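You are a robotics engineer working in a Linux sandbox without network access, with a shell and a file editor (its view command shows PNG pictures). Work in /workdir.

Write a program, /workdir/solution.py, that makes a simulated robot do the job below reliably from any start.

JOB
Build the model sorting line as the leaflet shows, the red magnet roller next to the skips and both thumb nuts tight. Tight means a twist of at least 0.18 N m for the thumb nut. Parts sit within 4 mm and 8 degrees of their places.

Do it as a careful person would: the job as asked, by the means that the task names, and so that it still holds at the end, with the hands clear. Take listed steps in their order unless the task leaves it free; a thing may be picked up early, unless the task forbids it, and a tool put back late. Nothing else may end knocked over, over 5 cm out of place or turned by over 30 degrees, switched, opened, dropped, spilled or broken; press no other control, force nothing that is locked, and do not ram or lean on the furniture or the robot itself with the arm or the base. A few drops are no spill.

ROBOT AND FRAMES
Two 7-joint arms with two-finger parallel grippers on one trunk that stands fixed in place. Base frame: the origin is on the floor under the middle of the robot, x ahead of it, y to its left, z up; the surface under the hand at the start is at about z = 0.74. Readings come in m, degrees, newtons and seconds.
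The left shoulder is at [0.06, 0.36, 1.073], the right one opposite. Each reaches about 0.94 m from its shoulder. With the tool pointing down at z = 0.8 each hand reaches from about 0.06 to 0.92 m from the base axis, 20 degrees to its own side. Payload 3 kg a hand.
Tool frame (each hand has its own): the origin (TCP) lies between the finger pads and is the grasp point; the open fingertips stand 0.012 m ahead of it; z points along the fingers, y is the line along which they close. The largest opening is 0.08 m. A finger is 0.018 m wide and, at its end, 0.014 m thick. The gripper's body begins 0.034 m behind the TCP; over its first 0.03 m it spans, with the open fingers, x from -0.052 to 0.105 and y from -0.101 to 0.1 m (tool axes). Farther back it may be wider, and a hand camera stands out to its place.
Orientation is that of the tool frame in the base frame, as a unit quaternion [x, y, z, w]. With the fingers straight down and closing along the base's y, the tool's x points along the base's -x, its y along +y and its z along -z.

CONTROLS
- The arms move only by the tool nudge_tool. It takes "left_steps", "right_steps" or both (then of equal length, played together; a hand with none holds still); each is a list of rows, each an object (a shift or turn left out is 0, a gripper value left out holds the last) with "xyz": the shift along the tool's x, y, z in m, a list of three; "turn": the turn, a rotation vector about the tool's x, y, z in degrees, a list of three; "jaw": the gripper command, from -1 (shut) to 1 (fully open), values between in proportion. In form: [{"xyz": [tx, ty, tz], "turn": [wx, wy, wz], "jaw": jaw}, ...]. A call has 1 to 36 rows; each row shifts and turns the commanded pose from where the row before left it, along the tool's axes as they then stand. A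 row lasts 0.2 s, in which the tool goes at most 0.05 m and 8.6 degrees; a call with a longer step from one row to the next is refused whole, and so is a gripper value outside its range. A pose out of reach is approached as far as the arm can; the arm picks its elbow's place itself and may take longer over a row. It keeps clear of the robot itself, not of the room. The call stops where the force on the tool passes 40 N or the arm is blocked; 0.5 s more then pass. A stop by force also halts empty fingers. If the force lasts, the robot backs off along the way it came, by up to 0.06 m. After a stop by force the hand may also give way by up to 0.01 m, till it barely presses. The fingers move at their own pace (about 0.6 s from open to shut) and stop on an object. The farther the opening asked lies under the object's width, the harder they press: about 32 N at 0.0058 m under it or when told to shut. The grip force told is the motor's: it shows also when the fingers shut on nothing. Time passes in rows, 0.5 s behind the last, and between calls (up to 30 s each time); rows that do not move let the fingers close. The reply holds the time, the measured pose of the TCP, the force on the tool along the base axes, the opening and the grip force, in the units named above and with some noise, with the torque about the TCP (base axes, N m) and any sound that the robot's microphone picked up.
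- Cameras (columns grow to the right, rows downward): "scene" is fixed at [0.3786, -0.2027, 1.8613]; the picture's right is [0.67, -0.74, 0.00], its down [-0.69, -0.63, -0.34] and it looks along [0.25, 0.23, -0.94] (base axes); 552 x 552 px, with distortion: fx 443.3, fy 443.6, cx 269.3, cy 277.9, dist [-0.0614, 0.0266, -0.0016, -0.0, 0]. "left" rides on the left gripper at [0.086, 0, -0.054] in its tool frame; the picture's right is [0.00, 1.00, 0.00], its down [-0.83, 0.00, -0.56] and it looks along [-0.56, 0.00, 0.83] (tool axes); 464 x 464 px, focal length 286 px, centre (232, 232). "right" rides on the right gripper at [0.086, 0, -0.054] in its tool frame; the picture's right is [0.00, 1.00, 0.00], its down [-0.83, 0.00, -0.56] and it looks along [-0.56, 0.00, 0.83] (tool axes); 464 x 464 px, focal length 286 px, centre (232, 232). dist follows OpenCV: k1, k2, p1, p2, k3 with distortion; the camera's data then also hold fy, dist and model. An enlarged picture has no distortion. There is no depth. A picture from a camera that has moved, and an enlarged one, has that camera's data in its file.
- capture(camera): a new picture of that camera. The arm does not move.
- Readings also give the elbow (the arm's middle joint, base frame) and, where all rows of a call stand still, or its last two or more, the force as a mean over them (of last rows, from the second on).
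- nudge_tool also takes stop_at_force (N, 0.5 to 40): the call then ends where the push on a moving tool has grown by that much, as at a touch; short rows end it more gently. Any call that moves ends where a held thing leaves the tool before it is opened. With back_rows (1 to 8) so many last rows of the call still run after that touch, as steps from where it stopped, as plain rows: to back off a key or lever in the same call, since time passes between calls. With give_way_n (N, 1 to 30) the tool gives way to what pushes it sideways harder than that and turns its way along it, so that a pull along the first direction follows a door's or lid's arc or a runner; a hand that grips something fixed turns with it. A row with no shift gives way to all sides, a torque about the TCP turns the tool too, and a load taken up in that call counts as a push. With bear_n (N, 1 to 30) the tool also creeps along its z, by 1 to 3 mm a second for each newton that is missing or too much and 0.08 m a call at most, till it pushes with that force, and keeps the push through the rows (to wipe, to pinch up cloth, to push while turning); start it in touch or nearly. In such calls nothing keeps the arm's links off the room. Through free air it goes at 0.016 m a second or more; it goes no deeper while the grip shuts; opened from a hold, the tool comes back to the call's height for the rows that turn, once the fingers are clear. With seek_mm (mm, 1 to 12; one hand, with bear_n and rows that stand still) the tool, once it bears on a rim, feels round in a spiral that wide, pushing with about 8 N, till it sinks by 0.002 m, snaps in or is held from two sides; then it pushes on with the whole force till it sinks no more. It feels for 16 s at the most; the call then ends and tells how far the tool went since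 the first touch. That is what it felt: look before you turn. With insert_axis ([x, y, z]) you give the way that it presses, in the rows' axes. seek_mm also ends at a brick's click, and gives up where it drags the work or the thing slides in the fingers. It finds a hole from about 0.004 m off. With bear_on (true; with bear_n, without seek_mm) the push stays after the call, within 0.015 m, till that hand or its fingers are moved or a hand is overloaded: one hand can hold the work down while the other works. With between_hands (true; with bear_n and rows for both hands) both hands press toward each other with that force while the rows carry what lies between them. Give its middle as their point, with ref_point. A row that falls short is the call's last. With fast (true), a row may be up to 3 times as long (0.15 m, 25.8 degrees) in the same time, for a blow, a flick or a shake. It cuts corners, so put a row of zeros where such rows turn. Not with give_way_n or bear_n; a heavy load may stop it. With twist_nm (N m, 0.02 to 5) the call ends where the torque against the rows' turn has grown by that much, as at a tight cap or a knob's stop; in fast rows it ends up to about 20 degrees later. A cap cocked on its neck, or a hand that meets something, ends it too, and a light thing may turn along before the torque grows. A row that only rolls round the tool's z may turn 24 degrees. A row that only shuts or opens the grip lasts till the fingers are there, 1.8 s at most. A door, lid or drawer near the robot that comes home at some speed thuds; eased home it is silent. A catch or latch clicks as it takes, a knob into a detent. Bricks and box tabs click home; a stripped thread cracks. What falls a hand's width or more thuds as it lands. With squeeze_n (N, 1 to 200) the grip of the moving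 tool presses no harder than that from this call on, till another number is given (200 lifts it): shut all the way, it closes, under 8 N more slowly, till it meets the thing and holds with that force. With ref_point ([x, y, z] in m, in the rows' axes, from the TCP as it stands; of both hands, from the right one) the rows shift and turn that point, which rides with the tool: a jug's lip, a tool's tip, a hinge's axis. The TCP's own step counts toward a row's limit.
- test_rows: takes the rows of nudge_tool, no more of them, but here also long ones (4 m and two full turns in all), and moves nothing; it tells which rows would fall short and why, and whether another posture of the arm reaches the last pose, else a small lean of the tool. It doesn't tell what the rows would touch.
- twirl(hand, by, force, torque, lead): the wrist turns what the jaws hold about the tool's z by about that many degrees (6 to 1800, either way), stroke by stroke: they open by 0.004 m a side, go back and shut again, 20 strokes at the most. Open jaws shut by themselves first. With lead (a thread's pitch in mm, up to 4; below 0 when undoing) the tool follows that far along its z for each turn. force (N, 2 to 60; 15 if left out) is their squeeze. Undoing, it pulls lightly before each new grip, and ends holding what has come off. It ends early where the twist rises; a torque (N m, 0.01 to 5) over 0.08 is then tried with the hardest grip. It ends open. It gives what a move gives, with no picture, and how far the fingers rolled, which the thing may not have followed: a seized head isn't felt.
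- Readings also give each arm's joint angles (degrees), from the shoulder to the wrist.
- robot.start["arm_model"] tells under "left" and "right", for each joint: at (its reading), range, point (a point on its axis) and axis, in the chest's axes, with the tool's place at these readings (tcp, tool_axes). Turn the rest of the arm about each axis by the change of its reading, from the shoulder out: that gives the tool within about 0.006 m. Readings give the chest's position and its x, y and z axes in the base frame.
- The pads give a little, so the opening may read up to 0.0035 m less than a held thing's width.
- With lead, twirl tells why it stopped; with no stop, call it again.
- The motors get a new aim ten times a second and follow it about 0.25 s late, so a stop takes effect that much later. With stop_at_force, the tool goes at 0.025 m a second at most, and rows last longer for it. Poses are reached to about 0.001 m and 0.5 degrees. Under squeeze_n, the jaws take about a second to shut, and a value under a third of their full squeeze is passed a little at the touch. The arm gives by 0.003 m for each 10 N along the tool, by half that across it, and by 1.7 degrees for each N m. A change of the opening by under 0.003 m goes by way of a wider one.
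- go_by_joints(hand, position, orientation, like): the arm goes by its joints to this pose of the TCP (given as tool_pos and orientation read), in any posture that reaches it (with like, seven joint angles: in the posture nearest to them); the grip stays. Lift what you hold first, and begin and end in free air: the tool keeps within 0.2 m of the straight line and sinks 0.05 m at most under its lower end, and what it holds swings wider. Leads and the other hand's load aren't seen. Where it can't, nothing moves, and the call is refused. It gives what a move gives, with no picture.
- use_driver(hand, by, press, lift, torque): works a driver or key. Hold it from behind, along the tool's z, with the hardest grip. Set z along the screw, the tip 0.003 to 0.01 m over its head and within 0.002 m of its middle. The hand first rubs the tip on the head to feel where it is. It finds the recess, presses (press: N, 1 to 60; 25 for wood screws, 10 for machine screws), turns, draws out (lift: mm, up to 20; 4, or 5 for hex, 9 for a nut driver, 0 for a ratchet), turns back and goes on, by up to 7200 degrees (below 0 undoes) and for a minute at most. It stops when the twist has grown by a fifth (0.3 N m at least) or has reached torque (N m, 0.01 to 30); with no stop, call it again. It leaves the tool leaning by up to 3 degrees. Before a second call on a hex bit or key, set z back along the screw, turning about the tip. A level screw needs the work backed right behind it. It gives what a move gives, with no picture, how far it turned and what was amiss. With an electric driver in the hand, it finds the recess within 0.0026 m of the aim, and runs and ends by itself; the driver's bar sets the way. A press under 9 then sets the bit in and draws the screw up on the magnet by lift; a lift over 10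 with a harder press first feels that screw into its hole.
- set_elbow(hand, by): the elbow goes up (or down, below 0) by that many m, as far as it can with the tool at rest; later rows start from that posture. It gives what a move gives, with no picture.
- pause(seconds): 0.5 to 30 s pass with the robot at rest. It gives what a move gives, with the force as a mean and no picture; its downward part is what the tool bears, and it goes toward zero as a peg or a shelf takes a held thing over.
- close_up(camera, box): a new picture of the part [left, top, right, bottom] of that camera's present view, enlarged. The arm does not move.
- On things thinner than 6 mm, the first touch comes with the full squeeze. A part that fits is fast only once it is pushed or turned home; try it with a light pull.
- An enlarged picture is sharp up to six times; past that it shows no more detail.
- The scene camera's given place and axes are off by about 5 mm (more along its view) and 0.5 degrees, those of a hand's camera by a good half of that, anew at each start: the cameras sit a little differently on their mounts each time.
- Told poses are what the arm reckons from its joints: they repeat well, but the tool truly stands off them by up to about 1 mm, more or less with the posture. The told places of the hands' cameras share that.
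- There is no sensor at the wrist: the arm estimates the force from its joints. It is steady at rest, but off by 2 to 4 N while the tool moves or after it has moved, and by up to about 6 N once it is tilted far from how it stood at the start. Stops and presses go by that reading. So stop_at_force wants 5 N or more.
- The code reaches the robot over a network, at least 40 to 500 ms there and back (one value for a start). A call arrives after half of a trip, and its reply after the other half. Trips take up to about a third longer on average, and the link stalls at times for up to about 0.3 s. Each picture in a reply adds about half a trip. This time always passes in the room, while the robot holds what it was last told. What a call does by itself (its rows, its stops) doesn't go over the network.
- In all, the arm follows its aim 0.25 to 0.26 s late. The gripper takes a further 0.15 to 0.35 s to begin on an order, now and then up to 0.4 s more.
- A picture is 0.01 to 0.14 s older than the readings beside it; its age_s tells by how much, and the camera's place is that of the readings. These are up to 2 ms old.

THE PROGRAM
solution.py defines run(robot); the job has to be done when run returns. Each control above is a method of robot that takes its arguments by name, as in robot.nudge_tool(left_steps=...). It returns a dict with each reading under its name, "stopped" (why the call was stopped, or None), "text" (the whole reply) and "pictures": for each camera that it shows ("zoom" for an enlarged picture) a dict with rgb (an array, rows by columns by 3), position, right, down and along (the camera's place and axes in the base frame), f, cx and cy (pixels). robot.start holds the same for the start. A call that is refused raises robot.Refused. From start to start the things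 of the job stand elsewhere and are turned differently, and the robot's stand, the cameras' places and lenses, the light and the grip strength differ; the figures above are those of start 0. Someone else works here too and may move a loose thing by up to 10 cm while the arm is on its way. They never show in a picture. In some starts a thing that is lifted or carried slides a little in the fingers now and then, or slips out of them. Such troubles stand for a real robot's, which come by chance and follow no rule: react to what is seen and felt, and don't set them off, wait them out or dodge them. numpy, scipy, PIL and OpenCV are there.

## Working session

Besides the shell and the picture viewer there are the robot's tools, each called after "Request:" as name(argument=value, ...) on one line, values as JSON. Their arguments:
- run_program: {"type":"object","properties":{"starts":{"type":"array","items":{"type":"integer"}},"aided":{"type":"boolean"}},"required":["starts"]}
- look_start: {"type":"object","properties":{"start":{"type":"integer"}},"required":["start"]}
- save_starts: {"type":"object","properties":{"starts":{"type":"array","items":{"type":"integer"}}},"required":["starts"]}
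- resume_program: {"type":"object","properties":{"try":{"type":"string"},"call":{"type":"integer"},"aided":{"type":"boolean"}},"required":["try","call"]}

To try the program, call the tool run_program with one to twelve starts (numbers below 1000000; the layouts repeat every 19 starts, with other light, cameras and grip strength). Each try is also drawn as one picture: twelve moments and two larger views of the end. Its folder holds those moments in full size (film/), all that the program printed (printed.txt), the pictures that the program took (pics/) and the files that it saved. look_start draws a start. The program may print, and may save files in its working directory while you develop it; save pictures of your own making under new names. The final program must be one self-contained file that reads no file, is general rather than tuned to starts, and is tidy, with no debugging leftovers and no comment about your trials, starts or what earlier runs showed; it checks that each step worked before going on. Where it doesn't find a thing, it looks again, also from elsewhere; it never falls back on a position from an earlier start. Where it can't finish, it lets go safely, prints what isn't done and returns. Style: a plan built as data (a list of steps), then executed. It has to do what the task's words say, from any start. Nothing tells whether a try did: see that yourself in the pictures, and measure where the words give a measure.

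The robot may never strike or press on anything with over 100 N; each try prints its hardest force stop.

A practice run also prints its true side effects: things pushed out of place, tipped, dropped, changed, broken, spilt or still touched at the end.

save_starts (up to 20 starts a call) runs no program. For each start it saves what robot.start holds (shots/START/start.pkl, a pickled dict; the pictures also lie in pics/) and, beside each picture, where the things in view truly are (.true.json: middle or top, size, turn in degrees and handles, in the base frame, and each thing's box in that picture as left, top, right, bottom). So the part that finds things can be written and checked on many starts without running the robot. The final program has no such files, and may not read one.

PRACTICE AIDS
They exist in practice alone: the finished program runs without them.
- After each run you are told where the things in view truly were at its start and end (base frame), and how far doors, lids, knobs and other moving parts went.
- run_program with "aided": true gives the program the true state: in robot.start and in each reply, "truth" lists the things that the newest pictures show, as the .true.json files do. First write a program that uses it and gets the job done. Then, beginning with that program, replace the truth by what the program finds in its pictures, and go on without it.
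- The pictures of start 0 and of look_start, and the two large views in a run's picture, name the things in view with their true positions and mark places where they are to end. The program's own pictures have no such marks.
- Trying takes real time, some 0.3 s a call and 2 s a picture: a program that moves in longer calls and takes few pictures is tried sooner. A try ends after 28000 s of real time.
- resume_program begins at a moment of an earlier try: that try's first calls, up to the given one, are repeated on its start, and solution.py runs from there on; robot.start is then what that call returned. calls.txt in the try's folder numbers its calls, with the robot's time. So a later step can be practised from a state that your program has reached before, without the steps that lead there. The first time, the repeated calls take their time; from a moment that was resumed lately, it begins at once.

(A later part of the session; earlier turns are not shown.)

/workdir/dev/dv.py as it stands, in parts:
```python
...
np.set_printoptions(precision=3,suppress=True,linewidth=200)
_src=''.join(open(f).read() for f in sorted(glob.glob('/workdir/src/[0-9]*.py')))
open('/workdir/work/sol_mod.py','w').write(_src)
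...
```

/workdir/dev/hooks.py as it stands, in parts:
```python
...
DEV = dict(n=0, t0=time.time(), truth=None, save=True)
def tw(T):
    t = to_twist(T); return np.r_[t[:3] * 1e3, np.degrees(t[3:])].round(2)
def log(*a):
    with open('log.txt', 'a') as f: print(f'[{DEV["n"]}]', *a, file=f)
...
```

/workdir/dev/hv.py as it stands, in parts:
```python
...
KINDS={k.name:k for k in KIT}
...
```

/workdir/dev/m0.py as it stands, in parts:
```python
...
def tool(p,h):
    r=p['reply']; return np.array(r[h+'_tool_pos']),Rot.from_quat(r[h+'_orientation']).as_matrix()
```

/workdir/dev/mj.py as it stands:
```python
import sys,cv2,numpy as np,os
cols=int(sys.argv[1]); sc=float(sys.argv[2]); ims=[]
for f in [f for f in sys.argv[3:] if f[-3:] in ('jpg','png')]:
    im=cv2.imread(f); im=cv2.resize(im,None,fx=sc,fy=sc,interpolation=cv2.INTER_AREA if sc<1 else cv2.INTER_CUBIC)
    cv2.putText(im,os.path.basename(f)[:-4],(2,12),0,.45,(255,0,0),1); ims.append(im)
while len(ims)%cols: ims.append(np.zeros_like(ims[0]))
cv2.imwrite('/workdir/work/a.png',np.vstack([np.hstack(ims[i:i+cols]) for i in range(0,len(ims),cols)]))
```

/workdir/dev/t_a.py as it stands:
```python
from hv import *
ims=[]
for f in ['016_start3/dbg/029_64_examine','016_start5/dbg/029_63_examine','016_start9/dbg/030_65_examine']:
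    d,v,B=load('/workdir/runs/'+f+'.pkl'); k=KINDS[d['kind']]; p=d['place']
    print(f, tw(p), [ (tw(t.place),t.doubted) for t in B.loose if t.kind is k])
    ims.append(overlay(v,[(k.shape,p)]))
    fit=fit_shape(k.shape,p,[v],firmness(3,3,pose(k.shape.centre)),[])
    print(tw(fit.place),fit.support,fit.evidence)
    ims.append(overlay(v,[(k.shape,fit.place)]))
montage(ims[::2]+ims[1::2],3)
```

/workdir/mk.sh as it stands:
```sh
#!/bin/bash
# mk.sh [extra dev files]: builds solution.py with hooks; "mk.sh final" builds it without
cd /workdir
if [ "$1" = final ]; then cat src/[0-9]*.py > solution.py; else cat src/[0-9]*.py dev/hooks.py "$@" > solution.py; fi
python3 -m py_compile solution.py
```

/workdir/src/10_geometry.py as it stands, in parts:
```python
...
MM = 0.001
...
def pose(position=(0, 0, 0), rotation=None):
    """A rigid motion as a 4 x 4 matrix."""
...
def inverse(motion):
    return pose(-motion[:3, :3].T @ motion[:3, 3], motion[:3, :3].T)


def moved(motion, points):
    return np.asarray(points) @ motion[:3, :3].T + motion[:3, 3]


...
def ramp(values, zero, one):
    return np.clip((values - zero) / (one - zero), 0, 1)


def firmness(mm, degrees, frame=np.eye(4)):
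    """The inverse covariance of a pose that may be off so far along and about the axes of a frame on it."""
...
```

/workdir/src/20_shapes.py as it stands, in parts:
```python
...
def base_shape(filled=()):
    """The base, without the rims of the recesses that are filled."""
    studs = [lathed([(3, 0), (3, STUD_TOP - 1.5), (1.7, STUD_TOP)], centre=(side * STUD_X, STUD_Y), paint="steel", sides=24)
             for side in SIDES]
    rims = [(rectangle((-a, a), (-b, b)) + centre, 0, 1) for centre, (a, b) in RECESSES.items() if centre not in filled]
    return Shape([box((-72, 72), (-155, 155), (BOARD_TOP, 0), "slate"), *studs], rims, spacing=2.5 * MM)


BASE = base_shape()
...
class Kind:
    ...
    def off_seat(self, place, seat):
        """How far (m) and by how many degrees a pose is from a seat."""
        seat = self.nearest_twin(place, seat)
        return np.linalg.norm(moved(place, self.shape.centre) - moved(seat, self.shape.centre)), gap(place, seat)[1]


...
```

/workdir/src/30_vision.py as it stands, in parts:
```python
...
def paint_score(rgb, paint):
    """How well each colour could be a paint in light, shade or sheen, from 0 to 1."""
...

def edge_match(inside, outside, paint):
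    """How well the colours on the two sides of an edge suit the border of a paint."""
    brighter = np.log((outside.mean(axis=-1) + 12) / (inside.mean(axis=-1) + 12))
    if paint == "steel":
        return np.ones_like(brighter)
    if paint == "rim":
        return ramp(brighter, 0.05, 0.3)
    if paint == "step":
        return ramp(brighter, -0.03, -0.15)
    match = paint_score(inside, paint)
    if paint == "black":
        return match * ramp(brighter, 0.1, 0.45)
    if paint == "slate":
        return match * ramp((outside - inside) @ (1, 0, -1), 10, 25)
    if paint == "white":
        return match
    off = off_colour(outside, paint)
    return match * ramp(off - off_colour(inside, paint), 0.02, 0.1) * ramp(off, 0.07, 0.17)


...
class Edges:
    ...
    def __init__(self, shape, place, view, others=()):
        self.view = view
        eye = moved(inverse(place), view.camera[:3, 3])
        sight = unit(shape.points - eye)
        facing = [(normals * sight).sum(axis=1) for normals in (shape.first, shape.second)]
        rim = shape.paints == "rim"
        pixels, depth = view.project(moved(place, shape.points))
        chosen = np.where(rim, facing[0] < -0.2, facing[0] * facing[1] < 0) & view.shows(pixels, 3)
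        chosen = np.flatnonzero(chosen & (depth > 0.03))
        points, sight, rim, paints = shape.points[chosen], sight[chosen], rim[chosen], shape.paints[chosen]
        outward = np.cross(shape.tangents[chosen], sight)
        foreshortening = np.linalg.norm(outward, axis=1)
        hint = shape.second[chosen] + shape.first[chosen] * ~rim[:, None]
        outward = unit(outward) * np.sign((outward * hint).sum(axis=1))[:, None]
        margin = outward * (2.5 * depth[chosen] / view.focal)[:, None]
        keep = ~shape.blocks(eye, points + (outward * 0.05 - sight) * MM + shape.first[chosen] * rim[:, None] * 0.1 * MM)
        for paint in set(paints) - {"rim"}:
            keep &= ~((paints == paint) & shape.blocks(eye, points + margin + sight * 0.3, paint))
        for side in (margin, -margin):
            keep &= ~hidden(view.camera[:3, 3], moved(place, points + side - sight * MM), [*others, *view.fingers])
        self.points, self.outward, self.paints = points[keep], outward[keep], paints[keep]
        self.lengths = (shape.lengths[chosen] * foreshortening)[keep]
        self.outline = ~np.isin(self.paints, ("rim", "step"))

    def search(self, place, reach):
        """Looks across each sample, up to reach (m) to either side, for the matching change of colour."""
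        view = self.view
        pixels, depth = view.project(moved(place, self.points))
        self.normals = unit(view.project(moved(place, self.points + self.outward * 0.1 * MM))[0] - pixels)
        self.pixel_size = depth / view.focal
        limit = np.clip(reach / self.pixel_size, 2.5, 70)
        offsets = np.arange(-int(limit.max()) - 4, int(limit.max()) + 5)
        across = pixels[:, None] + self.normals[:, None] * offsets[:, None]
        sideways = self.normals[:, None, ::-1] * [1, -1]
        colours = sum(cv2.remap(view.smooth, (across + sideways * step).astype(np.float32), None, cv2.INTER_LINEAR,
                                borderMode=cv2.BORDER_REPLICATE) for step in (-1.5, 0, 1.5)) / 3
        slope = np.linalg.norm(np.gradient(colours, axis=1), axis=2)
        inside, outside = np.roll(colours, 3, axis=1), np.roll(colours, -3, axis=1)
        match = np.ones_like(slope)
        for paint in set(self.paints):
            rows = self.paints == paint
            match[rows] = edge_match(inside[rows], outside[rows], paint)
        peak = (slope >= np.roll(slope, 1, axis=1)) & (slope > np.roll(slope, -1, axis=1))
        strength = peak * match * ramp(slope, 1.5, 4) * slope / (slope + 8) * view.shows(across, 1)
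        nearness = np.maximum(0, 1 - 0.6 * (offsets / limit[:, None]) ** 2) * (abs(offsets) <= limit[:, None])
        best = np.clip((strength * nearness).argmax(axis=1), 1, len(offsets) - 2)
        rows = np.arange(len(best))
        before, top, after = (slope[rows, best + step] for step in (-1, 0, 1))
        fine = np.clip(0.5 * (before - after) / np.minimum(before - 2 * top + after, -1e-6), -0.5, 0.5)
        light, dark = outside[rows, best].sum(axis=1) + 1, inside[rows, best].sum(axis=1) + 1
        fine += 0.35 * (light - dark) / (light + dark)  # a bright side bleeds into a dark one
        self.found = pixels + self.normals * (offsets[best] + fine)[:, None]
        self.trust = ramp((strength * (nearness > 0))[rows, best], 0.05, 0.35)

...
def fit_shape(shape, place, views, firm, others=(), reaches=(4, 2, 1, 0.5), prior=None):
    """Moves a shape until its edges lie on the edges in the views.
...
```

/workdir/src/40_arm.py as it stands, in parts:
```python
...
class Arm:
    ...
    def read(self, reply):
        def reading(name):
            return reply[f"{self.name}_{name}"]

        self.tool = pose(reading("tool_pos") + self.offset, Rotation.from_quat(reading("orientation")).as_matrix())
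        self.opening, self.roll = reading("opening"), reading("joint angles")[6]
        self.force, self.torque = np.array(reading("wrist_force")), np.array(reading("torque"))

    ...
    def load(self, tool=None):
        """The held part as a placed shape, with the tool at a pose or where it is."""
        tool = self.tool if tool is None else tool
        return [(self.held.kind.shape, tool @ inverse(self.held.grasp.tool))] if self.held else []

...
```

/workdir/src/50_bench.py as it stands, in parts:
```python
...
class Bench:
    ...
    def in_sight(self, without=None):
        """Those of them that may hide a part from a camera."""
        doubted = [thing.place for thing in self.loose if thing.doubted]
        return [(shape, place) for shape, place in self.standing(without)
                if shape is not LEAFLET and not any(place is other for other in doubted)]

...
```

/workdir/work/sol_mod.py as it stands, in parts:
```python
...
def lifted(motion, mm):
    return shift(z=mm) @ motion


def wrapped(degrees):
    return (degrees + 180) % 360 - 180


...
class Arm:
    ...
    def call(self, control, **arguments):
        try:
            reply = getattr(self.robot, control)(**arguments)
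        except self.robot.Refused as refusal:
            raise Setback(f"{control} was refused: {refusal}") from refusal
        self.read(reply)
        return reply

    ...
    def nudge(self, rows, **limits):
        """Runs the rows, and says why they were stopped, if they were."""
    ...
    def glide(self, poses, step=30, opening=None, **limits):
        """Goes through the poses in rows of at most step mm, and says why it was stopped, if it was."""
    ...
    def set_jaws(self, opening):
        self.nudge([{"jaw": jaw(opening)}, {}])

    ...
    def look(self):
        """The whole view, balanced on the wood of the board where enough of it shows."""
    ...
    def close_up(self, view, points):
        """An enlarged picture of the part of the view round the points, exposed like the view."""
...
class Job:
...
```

View /workdir/work/a.png

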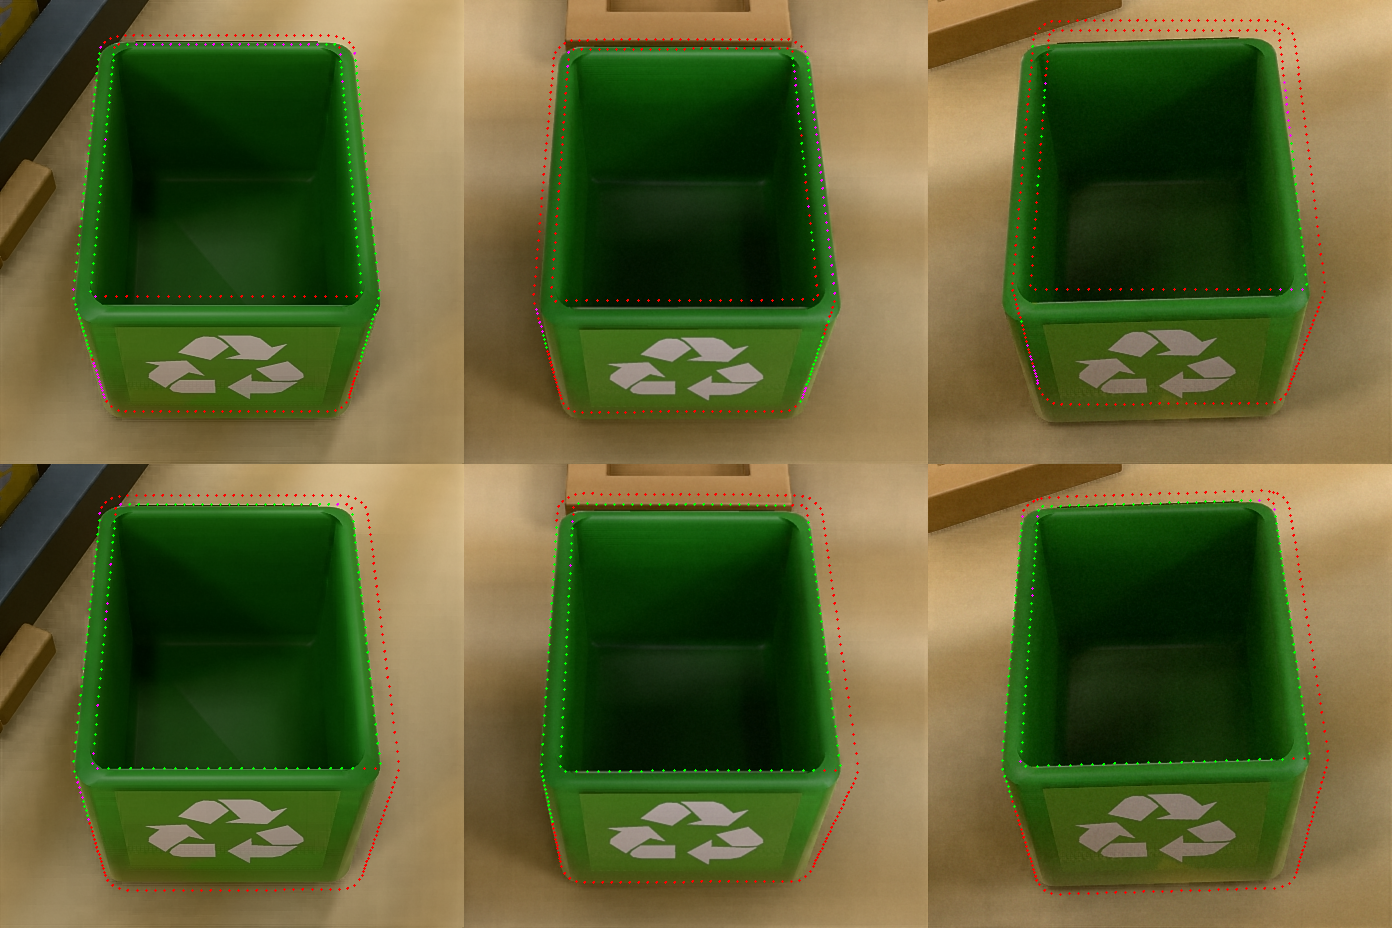

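```bash
cd /workdir && cat > dev/ed.py <<'EOF'
def sub(path, old, new):
    path='/workdir/src/'+path if not path.startswith(('/', 'dev')) else path
    s=open(path).read(); assert s.count(old)==1, (path, old, s.count(old)); open(path,'w').write(s.replace(old,new))
G,SH,V,A,B,P,J='10_geometry.py 20_shapes.py 30_vision.py 40_arm.py 50_bench.py 60_planner.py 70_job.py'.split()
EOF
cd dev && python3 - <<'EOF'
from ed import *
sub(V,'''def edge_match(inside, outside, paint):
    """How well the colours on the two sides of an edge suit the border of a paint."""''','''def edge_match(inside, outside, paint, face):
    """How well the colours on the two sides of an edge suit the border of a paint, or a rim in a face's paint."""''')
sub(V,'''        return ramp(brighter, 0.05, 0.3)
''','''        return ramp(brighter, 0.05, 0.3) * paint_score(outside, face)
''')
sub(V,'''        self.view = view
        eye =''','''        self.view, self.face = view, shape.solids[0].paint
        eye =''')
sub(V,'''edge_match(inside[rows], outside[rows], paint)''','''edge_match(inside[rows], outside[rows], paint, self.face)''')
EOF
python3 t_a.py
cat > t_re.py <<'EOF'
"""refit dumps with the current source: t_re.py tag runs..."""
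from hv import *
import glob,sys
tag=sys.argv[1]; out={}
for r in sys.argv[2:]:
  for f in sorted(glob.glob(f'/workdir/runs/{r}/dbg/*_{tag}.pkl')):
    d,v,B=load(f); name=f.split('/')[-3][:3]+f.split('/')[-3][9:]+'/'+f.split('/')[-1][4:-4]
    if tag=='examine':
        k=KINDS[d['kind']]; p=d['place']; oth=[o for o in B.in_sight() if not(o[0] is k.shape and np.linalg.norm(o[1][:3,3]-p[:3,3])<.06 and k.off_seat(o[1],p)[0]<.015)]
        fit=fit_shape(k.shape,p,[v],firmness(3,3,pose(k.shape.centre)),oth); print(name,k.name,tw(inverse(p)@fit.place),round(fit.support,2))
    if tag=='sight':
        k=KINDS[d['kind']]; s=d['starts']
        fit=max((fit_shape(k.shape,p,[v],firmness(2,2,pose(k.shape.centre)),B.in_sight()) for p in s),key=lambda f:f.evidence); print(name,k.name,(moved(fit.place,k.shape.centre)-moved(s[0],k.shape.centre))*1e3,round(k.off_seat(fit.place,s[0])[1],1),round(fit.support,2))
    if tag=='held':
        k=KINDS[d['kind']]; g=d['grasp']; p=v.tool@inverse(g)
        fit=fit_shape(k.shape,p,[v],firmness((5,.5,5),(1.5,10,1.5),g),B.in_sight(),(4,2.5,1.5,1,.5)); print(name,k.name,tw(inverse(v.tool)@fit.place@g),round(fit.support,2))
    if tag=='base':
        B.first_base=d['first']; B.base=d['before']; h=d['held']; oth=[(KINDS[h[0]].shape,v.tool@inverse(h[1]))] if h else []
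        shape = base_shape(tuple(tuple(np.round(seat[:2, 3] / MM)) for _, seat in B.built if seat[2, 3] < 0))
        fit = fit_shape(shape, B.base, [v], firmness((1, 1, 0.4), (0.1, 0.1, 0.4)),[*B.in_sight(BASE), *oth], (3, 2, 1, 0.5), B.first_base); print(name,tw(inverse(B.first_base)@fit.place),round(fit.support,2))
EOF
python3 t_re.py examine 016_start7 016_start3 016_start5 016_start9; python3 t_re.py held 016_start7; python3 t_re.py sight 016_start7;  python3 t_re.py base 016_start7
```

```text
016_start3/dbg/029_64_examine [ 721.16 -108.72  748.41   -0.28   -0.35  114.72] [(array([ 721.26, -109.37,  788.92,  151.8 ,  -96.55,   -0.07]), False)]
[ 721.37 -109.88  748.34    0.04   -0.11  115.01] 0.8502537126846352 0.2503733234236686
016_start5/dbg/029_63_examine [ 680.66 -234.42  749.05   -0.63   -0.48   -0.13] [(array([ 679.62, -234.79,  789.32,   -0.22,  179.73,    0.53]), False)]
[ 679.69 -234.55  748.27    0.43   -0.14    0.14] 0.7850460316616752 0.2043506919178546
016_start9/dbg/030_65_examine [ 713.04 -188.24  751.09   -3.77   -1.14  156.08] [(array([ 712.23, -186.43,  788.74, -176.15,   35.69,    0.17]), False)]
[ 712.21 -186.35  747.7    -0.55   -0.05  157.11] 0.7640346089248082 0.1881976788970487
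0167/42_examine yellow skip [-0.5  -0.85 -0.9  -0.88  0.19 -0.  ] 0.96
0167/64_examine green skip [ 0.11  0.52 -1.7   0.47  0.92 -0.1 ] 0.85
0167/86_examine feed chute [-1.44  0.35 -0.61  0.08  0.41 -0.4 ] 0.89
0167/110_examine pillar [-0.06 -0.33 -0.2  -0.01 -0.18 -0.14] 1.0
0167/134_examine pillar [ 0.11 -0.04  0.2   0.02 -0.09 -0.14] 0.95
0167/158_examine camera bridge [-0.59 -0.33 -1.86 -0.02  0.03  0.1 ] 0.95
0167/180_examine thumb nut [ 0.07 -0.34 -0.65 -0.07 -0.   -0.09] 0.95
0163/41_examine yellow skip [-0.33 -0.76 -0.4  -0.43  0.45  0.07] 0.96
0163/64_examine green skip [-1.13  0.29 -0.07  0.32 -0.11  0.29] 0.85
0163/68_examine green skip [-0.26  0.44  0.52  1.12 -0.7  -0.46] 0.51
0163/82_examine green skip [-1.33  0.49 -0.49  0.24  0.04  0.07] 0.83
0165/40_examine yellow skip [-0.21 -1.1  -0.71 -0.59 -0.01 -0.32] 0.95
0165/63_examine green skip [-0.97 -0.13 -0.77  1.06  0.35  0.26] 0.79
0165/66_examine green skip [-0.56 -0.03 -0.12 -0.02  0.47  0.1 ] 0.74
0165/69_examine green skip [ 0.26  0.05  0.43 -0.19  0.22 -0.  ] 0.69
0169/42_examine yellow skip [ 0.77  0.11 -1.29 -0.78  0.07 -0.11] 0.96
0169/65_examine green skip [ 1.67 -1.32 -3.36  1.22 -2.11  0.98] 0.76
0169/69_examine green skip [-0.28  0.55  0.49  0.37  2.7   0.8 ] 0.49
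0169/73_examine green skip [-5.65  0.99 -5.19  1.9   2.62 -0.93] 0.76
0167/49_held yellow skip [-0.27 -0.04  1.67 -0.08 -0.1  -0.11] 0.89
0167/52_held yellow skip [ 0.06 -0.02 -0.11 -0.41  0.23  0.31] 0.87
0167/71_held green skip [-0.28  0.01  2.5   0.2  -0.68 -0.09] 0.89
0167/74_held green skip [-0.03 -0.05  0.11 -0.24 -0.01 -0.3 ] 0.89
0167/94_held feed chute [-0.01 -0.01  0.15 -0.1   0.18  0.1 ] 0.76
0167/97_held feed chute [-0.24 -0.02  0.04 -0.04  0.29  0.03] 0.83
0167/117_held pillar [-1.53 -0.15  1.24  0.1   0.23  0.19] 0.98
0167/120_held pillar [ 0.88  0.13 -0.28  0.   -0.46 -0.03] 0.98
0167/141_held pillar [-1.04 -0.08  0.41  0.28  0.46  0.08] 1.0
0167/144_held pillar [-0.5   0.11  0.29 -0.    0.22  0.12] 1.0
0167/164_held camera bridge [-0.93 -0.05  1.43  0.09  0.21  0.04] 0.85
0167/166_held camera bridge [ 0.03 -0.05  0.   -0.15 -0.01  0.01] 0.82
0167/187_held thumb nut [-0.01 -0.06  0.41 -0.29  0.24  0.12] 1.0
0167/190_held thumb nut [ 0.12 -0.01 -0.11 -0.07  0.27  0.07] 0.89
0167/61_sight yellow skip [ 0.27   0.603 -0.529] 0.9 0.97
0167/83_sight green skip [ 0.233  0.123 -0.305] 0.5 0.96
0167/107_sight feed chute [ 0.212 -0.207  0.663] 0.8 0.97
0167/131_sight pillar [ 0.251 -0.011  1.263] 0.2 0.99
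0167/155_sight pillar [-0.719  0.107  1.533] 0.2 1.0
0167/177_sight camera bridge [-1.004  0.517 -0.963] 0.2 0.94
0167/53_base [-0.1  -0.57  0.31 -0.02 -0.05  0.06] 1.0
0167/53_base [-0.11 -0.71  0.11 -0.01 -0.    0.19] 0.88
0167/75_base [ 0.06 -0.49  0.28  0.02  0.    0.13] 0.84
0167/75_base [ 0.44 -0.24 -0.23  0.02  0.    0.04] 0.75
0167/98_base [ 0.02 -0.11  0.17  0.04 -0.02  0.03] 0.99
0167/98_base [ 1.04 -0.23  0.23  0.03 -0.04  0.45] 1.0
0167/121_base [ 0.12  0.03  0.08  0.05 -0.03 -0.01] 0.98
0167/121_base [-0.05 -0.02 -0.05  0.01 -0.03 -0.09] 0.96
0167/145_base [ 0.32  0.16  0.13  0.05 -0.    0.06] 0.92
0167/145_base [ 0.33  0.22  0.16  0.02 -0.09  0.09] 0.98
0167/167_base [ 0.5   0.4   0.09  0.02  0.02 -0.21] 0.88
0167/167_base [ 0.42  0.46  0.11  0.04  0.   -0.19] 1.0
0167/191_base [-0.88  0.78 -0.07  0.02 -0.01  0.08] 0.99
0167/191_base [-0.79  0.66 -0.08 -0.01 -0.01  0.16] 0.81
```

View /workdir/work/a.png

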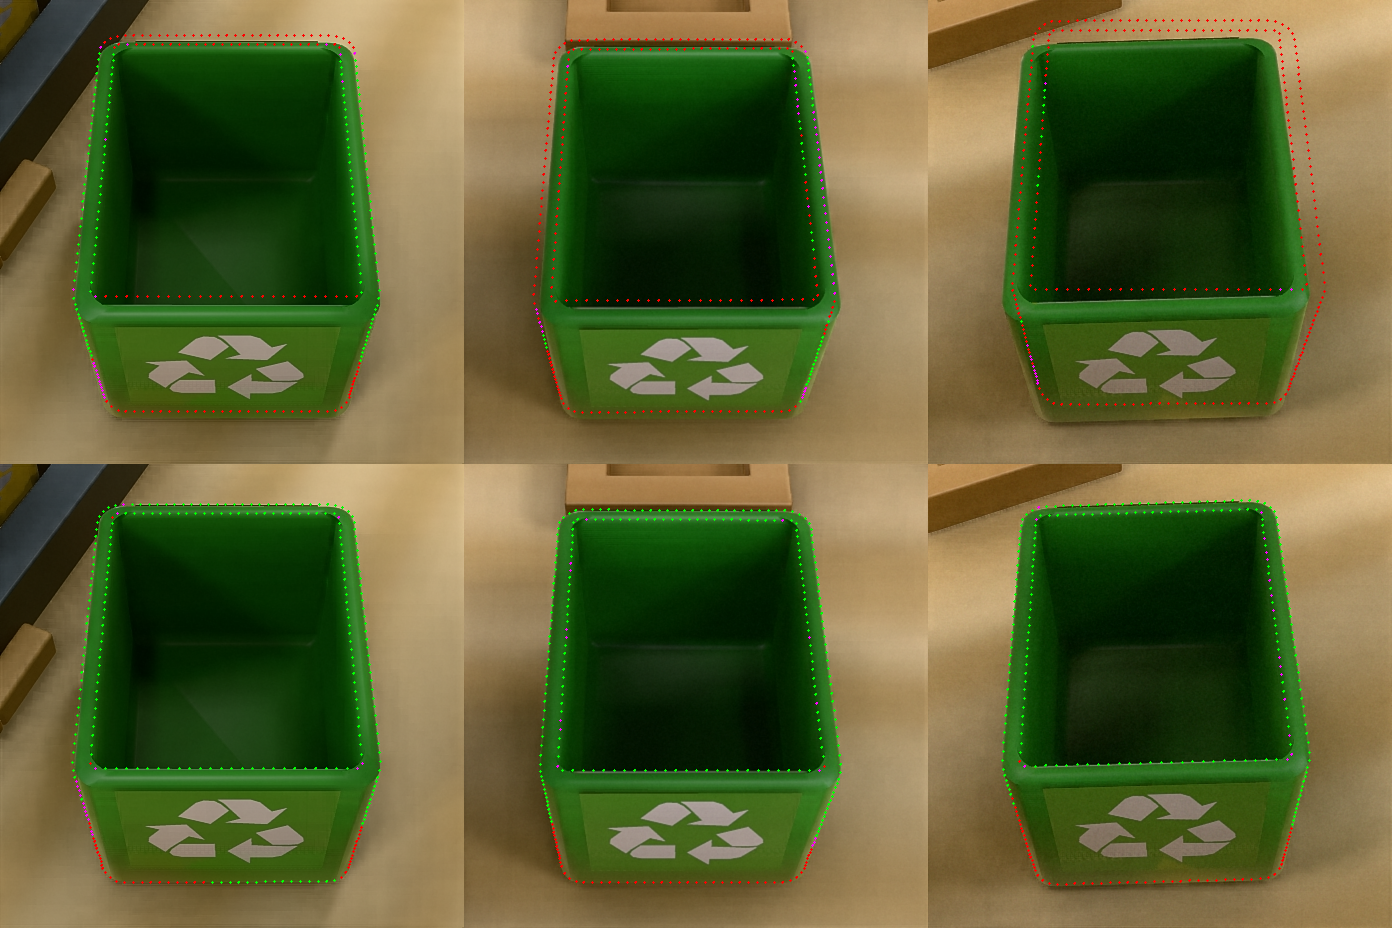

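```bash
cd /workdir && python3 - <<'EOF'
import pickle,numpy as np
d=pickle.load(open('runs/016_start7/nut.pkl','rb')); print(repr(d['stance'].round(5).tolist())); print(d['mount'].round(6).tolist())
EOF
cat > dev/r_x.py <<'EOF'
def dev_run(robot):
    job = Job(robot); arm = job.arms[0]
    z0 = 0.87335
    def st(tag, r=None): log(tag, 'h', round((arm.tool[2, 3] - z0) * 1e3, 2), 'xy', arm.tool[:2, 3] * 1e3, 'roll', arm.roll, 'F', arm.force, 'T', arm.torque, 'open', arm.opening, r)
    def pic(tag):
        v = arm.look(); z = arm.close_up(v, moved(arm.tool, np.array([[-30, -30, -5], [30, 30, 25]]) * MM)); cv2.imwrite(f'n_{tag}.png', z.rgb[::-1, ::-1, ::-1])
    st('start'); pic('a')
    r = arm.glide([lifted(arm.tool, -10)], step=1, stop_at_force=5); st('down', r); pic('b')
    for k in range(3):
        r = arm.nudge([{"turn": [0, 0, 15]}] * 2 + [{}], bear_n=4); st('turn', r); log(DEV['reply']['text'][-300:])
    r = arm.glide([lifted(arm.tool, 3)], step=1, stop_at_force=6); st('pull', r)
    r = arm.call('twirl', hand='right', by=720, lead=1, torque=0.3); st('twirl'); log(r['text']); pic('c')
EOF
./mk.sh dev/r_x.py
```

```text
[[-0.96493, -0.26229, 0.01038, 0.65524], [-0.26234, 0.96497, -0.00331, 0.05923], [-0.00915, -0.00592, -0.99994, 0.87335], [0.0, 0.0, 0.0, 1.0]]
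[[-1.9e-05, -0.827719, -0.561143, 0.086146], [0.999992, 0.002229, -0.003322, 0.001787], [0.004001, -0.561139, 0.827712, -0.054803], [0.0, 0.0, 0.0, 1.0]]
```

Request:
resume_program(try="runs/016_start7", call=194)

```text
start 7: the program ran to its end; ended at 346 s after 12 calls; force stops 0; side effects: none; picture: runs/017_start7/film.png
truly, at the start (base frame, m): side frame middle [0.722, 0.325, 0.779], turned -90.0 degrees; pillar middle [0.765, -0.26, 0.79], turned -90.0 degrees; green skip middle [0.68, -0.185, 0.768], turned -90.0 degrees; side frame middle [0.778, 0.325, 0.779], turned -90.0 degrees; pillar middle [0.765, -0.32, 0.79], turned -90.0 degrees; yellow skip middle [0.665, -0.261, 0.768], turned 46.0 degrees; roller middle [0.625, 0.405, 0.762], turned -90.0 degrees; roller middle [0.625, 0.325, 0.762], turned -90.0 degrees; roller middle [0.625, 0.285, 0.762], turned -90.0 degrees; roller middle [0.625, 0.245, 0.762], turned -90.0 degrees; magnet roller middle [0.625, 0.365, 0.762], turned -90.0 degrees; feed chute middle [0.729, -0.091, 0.798], turned -31.0 degrees; camera bridge middle [0.802, -0.409, 0.755], turned -112.0 degrees; thumb nut middle [0.517, -0.161, 0.756], turned 97.0 degrees; thumb nut middle [0.514, -0.281, 0.756], turned -87.0 degrees; sorting line base middle [0.6, 0.033, 0.809], turned -90.0 degrees
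truly, at the end (base frame, m): side frame middle [0.722, 0.325, 0.779], turned -90.0 degrees; pillar middle [0.543, 0.059, 0.806], turned -73.0 degrees; green skip middle [0.566, -0.092, 0.774], turned -90.0 degrees; side frame middle [0.778, 0.325, 0.779], turned -90.0 degrees; pillar middle [0.656, 0.058, 0.806], turned -82.0 degrees; yellow skip middle [0.632, -0.092, 0.774], turned 90.0 degrees; roller middle [0.625, 0.405, 0.762], turned -90.0 degrees; roller middle [0.625, 0.325, 0.762], turned -90.0 degrees; roller middle [0.625, 0.285, 0.762], turned -90.0 degrees; roller middle [0.625, 0.245, 0.762], turned -90.0 degrees; magnet roller middle [0.625, 0.365, 0.762], turned -90.0 degrees; feed chute middle [0.6, 0.161, 0.804], turned -90.0 degrees; camera bridge middle [0.599, 0.059, 0.859], turned -91.0 degrees; thumb nut middle [0.517, -0.161, 0.756], turned 97.0 degrees; thumb nut middle [0.656, 0.058, 0.869], turned 173.0 degrees; sorting line board middle [0.66, 0.04, 0.753], turned -90.0 degrees
```

```bash
cd /workdir; cut -c1-420 runs/017_start7/log.txt | grep -v "^left_\|^chest\|^right_[eoj]"; python3 dev/mj.py 3 1 runs/017_start7/n_*.png
```

```text
[0] start h 8.65 xy [655.3  59.1] roll 23.2 F [ 1.6  0.2 -0.2] T [ 0.07  0.36 -0.05] open 0.0282 None
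[3]   glide off [ 0.3 -0.1  7.6] [0. 0. 0.] dF [-0.2 -0.1  0.1] stopped in row 7 
[3] down h 6.25 xy [655.6  59. ] roll 23.2 F [ 1.4  0.1 -0.1] T [0.02 0.31 0.01] open 0.0281 stopped in row 7 (right hand): the force on the tool changed by as much as was asked; the commanded pose now lies on the row's line, as far along as the tool got
[6] turn h 6.15 xy [655.6  58.7] roll 50.9 F [ 1.7 -2.2  4.2] T [0.   0.27 0.12] open 0.0279 None
[6] ight_grip_force: 27.8
right joints allow a turn about the tool's z of: [80.0, -280.0]
[7] turn h 5.95 xy [655.4  58.6] roll 77.9 F [ 0.4 -3.   3.8] T [-0.13  0.51 -0.03] open 0.0277 None
[7] t_grip_force: 28.2
right joints allow a turn about the tool's z of: [50.0, -310.0]
[8] turn h 5.95 xy [655.1  59. ] roll 105.7 F [-0.1 -1.1  4.7] T [-0.06  0.36  0.06] open 0.0274 None
[8] t_grip_force: 28.1
right joints allow a turn about the tool's z of: [20.0, -340.0]
[9]   glide off [ 0.  0. -3.] [-0.02  0.16  0.25] dF [ 2.   1.5 -5.7] 
[9] pull h 5.95 xy [655.1  59. ] roll 105.5 F [ 1.9  0.4 -1. ] T [0.04 0.32 0.11] open 0.0274 None
[10]   reply twirl {'hand': 'right', 'by': 720, 'lead': 1, 'torque': 0.3} | None | fingers rolled: 720.0 strokes: 5
[10] twirl h 3.85 xy [655.7  58.2] roll 105.9 F [ 1.8 -1.6 -0.4] T [ 0.02  0.39 -0.13] open 0.0425 None
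[10] time_s: 345.6
right_tool_pos: [0.6557, 0.0582, 0.8772]
right_wrist_force: [1.8, -1.6, -0.4]
right_mean force: [1.88, -1.56, -0.26]
right_torque: [0.02, 0.39, -0.13]
right_grip_force: 0.0
fingers rolled: 720.0
strokes: 5
[12] END cpu 2 real 391
```

View /workdir/work/a.png

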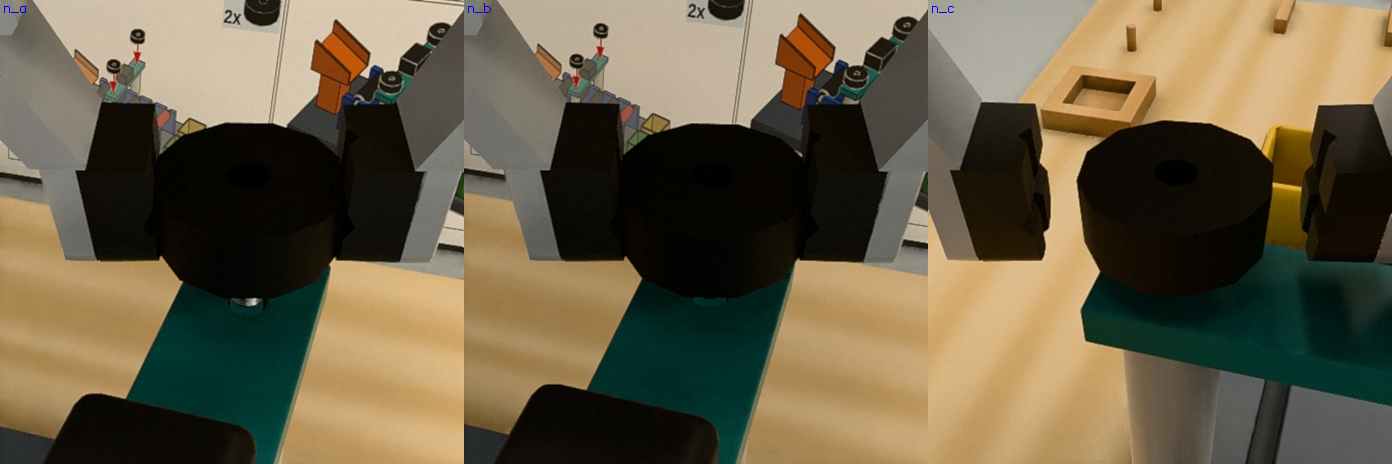

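```bash
cd /workdir && cat > dev/r_x.py <<'EOF'
def dev_run(robot):
    job = Job(robot); arm = job.arms[0]
    z0 = 0.87335
    def st(tag, r=None): log(tag, 'h', round((arm.tool[2, 3] - z0) * 1e3, 2), 'xy', arm.tool[:2, 3] * 1e3, 'roll', arm.roll, 'F', arm.force, 'T', arm.torque, 'open', arm.opening, r)
    def pic(tag):
        v = arm.look(); z = arm.close_up(v, moved(arm.tool, np.array([[-30, -30, -5], [30, 30, 25]]) * MM)); cv2.imwrite(f'n_{tag}.png', z.rgb[::-1, ::-1, ::-1])
    r = arm.glide([lifted(arm.tool, -10)], step=1, stop_at_force=5); st('down', r)
    r = arm.nudge([{"turn": [0, 0, 15]}] * 4 + [{}], bear_n=4); st('turn', r)
    for k in range(3):
        r = arm.call('twirl', hand='right', by=1800, lead=1, torque=0.3); st('twirl'); log({k: v for k, v in r.items() if not k.startswith(('left', 'right', 'chest', 'text'))}); log(r['text'][-260:])
        if abs(r['fingers rolled']) < 1700: break
    pic('c')
    arm.set_jaws(0); st('shut')
    for k in range(2):
        r = arm.nudge([{"turn": [0, 0, 0.7]}] * 12 + [{}, {}], twist_nm=0.25); st('twist', r); log(DEV['reply']['text'][-260:])
    arm.set_jaws(0.04); st('open')
EOF
./mk.sh dev/r_x.py
```

```text
(no output)
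```

Request:
resume_program(try="runs/016_start7", call=194)

```text
start 7: the program ran to its end; ended at 362 s after 9 calls; force stops 0; side effects: none; picture: runs/018_start7/film.png
truly, at the start (base frame, m): side frame middle [0.722, 0.325, 0.779], turned -90.0 degrees; pillar middle [0.765, -0.26, 0.79], turned -90.0 degrees; green skip middle [0.68, -0.185, 0.768], turned -90.0 degrees; side frame middle [0.778, 0.325, 0.779], turned -90.0 degrees; pillar middle [0.765, -0.32, 0.79], turned -90.0 degrees; yellow skip middle [0.665, -0.261, 0.768], turned 46.0 degrees; roller middle [0.625, 0.405, 0.762], turned -90.0 degrees; roller middle [0.625, 0.325, 0.762], turned -90.0 degrees; roller middle [0.625, 0.285, 0.762], turned -90.0 degrees; roller middle [0.625, 0.245, 0.762], turned -90.0 degrees; magnet roller middle [0.625, 0.365, 0.762], turned -90.0 degrees; feed chute middle [0.729, -0.091, 0.798], turned -31.0 degrees; camera bridge middle [0.802, -0.409, 0.755], turned -112.0 degrees; thumb nut middle [0.517, -0.161, 0.756], turned 97.0 degrees; thumb nut middle [0.514, -0.281, 0.756], turned -87.0 degrees; sorting line base middle [0.6, 0.033, 0.809], turned -90.0 degrees
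truly, at the end (base frame, m): side frame middle [0.722, 0.325, 0.779], turned -90.0 degrees; pillar middle [0.543, 0.059, 0.806], turned -73.0 degrees; green skip middle [0.567, -0.091, 0.774], turned -90.0 degrees; side frame middle [0.778, 0.325, 0.779], turned -90.0 degrees; pillar middle [0.656, 0.059, 0.806], turned -82.0 degrees; yellow skip middle [0.632, -0.091, 0.774], turned 90.0 degrees; roller middle [0.625, 0.405, 0.762], turned -90.0 degrees; roller middle [0.625, 0.325, 0.762], turned -90.0 degrees; roller middle [0.625, 0.285, 0.762], turned -90.0 degrees; roller middle [0.625, 0.245, 0.762], turned -90.0 degrees; magnet roller middle [0.625, 0.365, 0.762], turned -90.0 degrees; feed chute middle [0.6, 0.161, 0.804], turned -90.0 degrees; camera bridge middle [0.599, 0.059, 0.859], turned -91.0 degrees; thumb nut middle [0.517, -0.161, 0.756], turned 97.0 degrees; thumb nut middle [0.656, 0.059, 0.868], turned -24.0 degrees; sorting line board middle [0.66, 0.04, 0.753], turned -90.0 degrees
```

```bash
cd /workdir; cut -c1-420 runs/018_start7/log.txt | grep -v "^left_\|^chest\|^right_[eoj]"; cat runs/018_start7/printed.txt | tail -5
```

```text
[1]   glide off [ 0.2 -0.1  7.6] [0. 0. 0.] dF [-0.2 -0.5 -0.6] stopped in row 4 
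[1] down h 6.25 xy [655.5  59. ] roll 23.2 F [ 1.4 -0.3 -0.8] T [0.11 0.31 0.05] open 0.0281 stopped in row 4 (right hand): the force on the tool changed by as much as was asked; the commanded pose now lies on the row's line, as far along as the tool got
[2] turn h 6.05 xy [655.4  58.5] roll 78.3 F [-1.4 -3.3  4.8] T [-0.06  0.45 -0.01] open 0.0279 None
[3]   reply twirl {'hand': 'right', 'by': 1800, 'lead': 1, 'torque': 0.3} | None | fingers rolled: 930.0 strokes: 6
[3] twirl h 4.35 xy [656.1  57.7] roll 106.3 F [ 0.6 -1.7 -0.9] T [-0.05  0.13 -0.05] open 0.0435 None
[3] {'stopped': None, 'time_s': 350.2, 'fingers rolled': 930.0, 'strokes': 6, 'pictures': {}}
[3] 0435
right_grip_force: 0.1
fingers rolled: 930.0
strokes: 6
[6] shut h 4.45 xy [656.1  57.7] roll 106.3 F [ 0.5 -1.8 -0.7] T [-0.06  0.13 -0.08] open 0.0272 None
[7] twist h 4.35 xy [656.   57.7] roll 113.9 F [ 0.7 -0.8 -0.7] T [-0.08  0.28 -0.04] open 0.0272 None
[7] ight_joint angles: [44.0, 45.3, -11.8, 80.5, 9.4, 55.7, 113.9]
right joints allow a turn about the tool's z of: [10.0, -350.0]
[8] twist h 4.35 xy [655.8  57.7] roll 119.1 F [ 0.2  0.6 -2.5] T [-0.18  0.2   0.06] open 0.0272 None
[8] ght_joint angles: [49.2, 46.3, -18.7, 80.3, 15.6, 56.5, 119.1]
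right joints allow a turn about the tool's z of: [0.0, -360.0]
[9] open h 4.45 xy [655.7  57.7] roll 119.1 F [ 0.5  1.1 -1.8] T [-0.14  0.24 -0.03] open 0.0401 None
[9] END cpu 1 real 166
```

```bash
cd /workdir && python3 - <<'EOF'
s=open('dev/r_x.py').read()
s=s.replace("for k in range(3):","for k in range(5):").replace("if abs(r['fingers rolled']) < 1700: break","if r['stopped'] or len(r) > n0 or abs(r['fingers rolled']) < 300: break").replace("    for k in range(5):\n        r = arm.call('twirl', hand='right', by=1800, lead=1, torque=0.3);","    n0 = None\n    for k in range(5):\n        r = arm.call('twirl', hand='right', by=1800, lead=1, torque=0.3); n0 = n0 or len(r);").replace("log(r['text'][-260:])\n        if","log(' / '.join(l for l in r['text'].splitlines() if not l.startswith(('left', 'right_', 'chest'))))\n        if")
open('dev/r_x.py','w').write(s)
EOF
cat dev/r_x.py | sed -n 8,14p; ./mk.sh dev/r_x.py
```

```text
    r = arm.nudge([{"turn": [0, 0, 15]}] * 4 + [{}], bear_n=4); st('turn', r)
    n0 = None
    for k in range(5):
        r = arm.call('twirl', hand='right', by=1800, lead=1, torque=0.3); n0 = n0 or len(r); st('twirl'); log({k: v for k, v in r.items() if not k.startswith(('left', 'right', 'chest', 'text'))}); log(' / '.join(l for l in r['text'].splitlines() if not l.startswith(('left', 'right_', 'chest'))))
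        if r['stopped'] or len(r) > n0 or abs(r['fingers rolled']) < 300: break
    pic('c')
    arm.set_jaws(0); st('shut')
```

Request:
resume_program(try="runs/016_start7", call=194)

```text
start 7: the program ran to its end; ended at 457 s after 11 calls; force stops 0; side effects: none; picture: runs/019_start7/film.png
truly, at the start (base frame, m): side frame middle [0.722, 0.325, 0.779], turned -90.0 degrees; pillar middle [0.765, -0.26, 0.79], turned -90.0 degrees; green skip middle [0.68, -0.185, 0.768], turned -90.0 degrees; side frame middle [0.778, 0.325, 0.779], turned -90.0 degrees; pillar middle [0.765, -0.32, 0.79], turned -90.0 degrees; yellow skip middle [0.665, -0.261, 0.768], turned 46.0 degrees; roller middle [0.625, 0.405, 0.762], turned -90.0 degrees; roller middle [0.625, 0.325, 0.762], turned -90.0 degrees; roller middle [0.625, 0.285, 0.762], turned -90.0 degrees; roller middle [0.625, 0.245, 0.762], turned -90.0 degrees; magnet roller middle [0.625, 0.365, 0.762], turned -90.0 degrees; feed chute middle [0.729, -0.091, 0.798], turned -31.0 degrees; camera bridge middle [0.802, -0.409, 0.755], turned -112.0 degrees; thumb nut middle [0.517, -0.161, 0.756], turned 97.0 degrees; thumb nut middle [0.514, -0.281, 0.756], turned -87.0 degrees; sorting line base middle [0.6, 0.033, 0.809], turned -90.0 degrees
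truly, at the end (base frame, m): side frame middle [0.722, 0.325, 0.779], turned -90.0 degrees; pillar middle [0.544, 0.058, 0.806], turned -73.0 degrees; green skip middle [0.567, -0.092, 0.774], turned -91.0 degrees; side frame middle [0.778, 0.325, 0.779], turned -90.0 degrees; pillar middle [0.656, 0.057, 0.806], turned -82.0 degrees; yellow skip middle [0.632, -0.093, 0.774], turned 90.0 degrees; roller middle [0.625, 0.405, 0.762], turned -90.0 degrees; roller middle [0.625, 0.325, 0.762], turned -90.0 degrees; roller middle [0.625, 0.285, 0.762], turned -90.0 degrees; roller middle [0.625, 0.245, 0.762], turned -90.0 degrees; magnet roller middle [0.625, 0.365, 0.762], turned -90.0 degrees; feed chute middle [0.601, 0.16, 0.804], turned -90.0 degrees; camera bridge middle [0.6, 0.058, 0.859], turned -91.0 degrees; thumb nut middle [0.656, 0.057, 0.865], turned -120.0 degrees; sorting line board middle [0.66, 0.04, 0.753], turned -90.0 degrees; sorting line base middle [0.6, 0.033, 0.809], turned -90.0 degrees
```

```bash
cd /workdir; cut -c1-520 runs/019_start7/log.txt | grep -v "^left_\|^chest\|^right_[eoj]"; cat runs/019_start7/printed.txt | tail -5
```

```text
[1]   glide off [ 0.2 -0.1  7.6] [0. 0. 0.] dF [-0.2 -0.5 -0.6] stopped in row 4 
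[1] down h 6.25 xy [655.5  59. ] roll 23.2 F [ 1.4 -0.3 -0.8] T [0.11 0.31 0.05] open 0.0281 stopped in row 4 (right hand): the force on the tool changed by as much as was asked; the commanded pose now lies on the row's line, as far along as the tool got
[2] turn h 6.05 xy [655.4  58.5] roll 78.3 F [-1.4 -3.3  4.8] T [-0.06  0.45 -0.01] open 0.0279 None
[3]   reply twirl {'hand': 'right', 'by': 1800, 'lead': 1, 'torque': 0.3} | None | fingers rolled: 930.0 strokes: 6
[3] twirl h 4.35 xy [656.1  57.7] roll 106.3 F [ 0.6 -1.7 -0.9] T [-0.05  0.13 -0.05] open 0.0435 None
[3] {'stopped': None, 'time_s': 350.2, 'fingers rolled': 930.0, 'strokes': 6, 'pictures': {}}
[3] time_s: 350.2 / fingers rolled: 930.0 / strokes: 6
[4]   reply twirl {'hand': 'right', 'by': 1800, 'lead': 1, 'torque': 0.3} | None | fingers rolled: 900.0 strokes: 6
[4] twirl h 1.95 xy [656.   58.7] roll 106.8 F [ 0.4 -1.  -1.5] T [-0.09  0.1   0.04] open 0.0425 None
[4] {'stopped': None, 'time_s': 413.2, 'fingers rolled': 900.0, 'strokes': 6, 'pictures': {}}
[4] time_s: 413.2 / fingers rolled: 900.0 / strokes: 6
[5]   reply twirl {'hand': 'right', 'by': 1800, 'lead': 1, 'torque': 0.3} | the twist at the wrist rose to the torque asked for | fingers rolled: 300.0 strokes: 4 stopped: the twist at the wrist rose to the torque asked for
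[5] twirl h 2.25 xy [656.2  57.5] roll 5.0 F [ 1.3 -0.4 -1.1] T [-0.03  0.42 -0.01] open 0.043 None
[5] {'stopped': 'the twist at the wrist rose to the torque asked for', 'time_s': 449.8, 'fingers rolled': 300.0, 'strokes': 4, 'pictures': {}}
[5] time_s: 449.8 / fingers rolled: 300.0 / strokes: 4 / stopped: the twist at the wrist rose to the torque asked for
[8] shut h 2.25 xy [656.2  57.5] roll 4.8 F [ 1.3 -0.2 -0.6] T [0.13 0.33 0.06] open 0.0275 None
[9] twist h 2.25 xy [656.3  57.4] roll 4.8 F [ 1.5  1.  -0.9] T [-0.2   0.27  0.2 ] open 0.0275 stopped in row 3 (right hand): the torque grew by the amount asked; the commanded pose is now the measured one
[9] allow a turn about the tool's z of: [130.0, -230.0]
stopped in row 3 (right hand): the torque grew by the amount asked; the commanded pose is now the measured one
[10] twist h 2.25 xy [656.3  57.4] roll 5.4 F [ 1.9 -0.4 -1.4] T [0.16 0.44 0.13] open 0.0275 stopped in row 3 (right hand): the torque grew by the amount asked; the commanded pose is now the measured one
[10] allow a turn about the tool's z of: [130.0, -230.0]
stopped in row 3 (right hand): the torque grew by the amount asked; the commanded pose is now the measured one
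[11] open h 2.25 xy [656.3  57.4] roll 5.3 F [ 1.3 -0.3 -1.5] T [-0.04  0.34  0.05] open 0.0394 None
[11] END cpu 1 real 345
```

```bash
cd /workdir && tail -12 runs/019_start7/calls.txt; cat > dev/r_x.py <<'EOF'
def dev_run(robot):
    job = Job(robot); arm = job.arms[0]
    z0 = 0.87335
    def yaw(): return np.degrees(np.arctan2(arm.tool[1, 0], arm.tool[0, 0]))
    def tq(n=5):
        T = []
        for _ in range(n): r = arm.call('pause', seconds=0.5); T.append(arm.torque[2])
        return round(np.mean(T), 3), round(np.std(T), 3)
    log([k for k in arm.call('pause', seconds=0.5)])
    log('open', tq(10)); y0 = yaw()
    arm.set_jaws(0); log('shut', tq(), yaw() - y0)
    for k in range(14):
        arm.nudge([{"turn": [0, 0, 1.0]}, {}, {}]); log('fwd', k + 1, tq(), round(wrapped(y0 - yaw()), 2), arm.force, arm.opening)
    for k in range(8):
        arm.nudge([{"turn": [0, 0, 5.0]}, {}, {}]); log('fwd', 14 + 5 * (k + 1), tq(), round(wrapped(y0 - yaw()), 2), arm.force, arm.opening)
    arm.set_jaws(0.04)
EOF
./mk.sh dev/r_x.py
```

```text
194 285.3 s nudge_tool
195 286.8 s nudge_tool
196 288.5 s nudge_tool
197 350.2 s twirl
198 413.2 s twirl
199 449.8 s twirl
200 450.0 s capture
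201 450.5 s close_up
202 452.6 s nudge_tool
203 453.8 s nudge_tool
204 455.1 s nudge_tool
205 456.6 s nudge_tool
```

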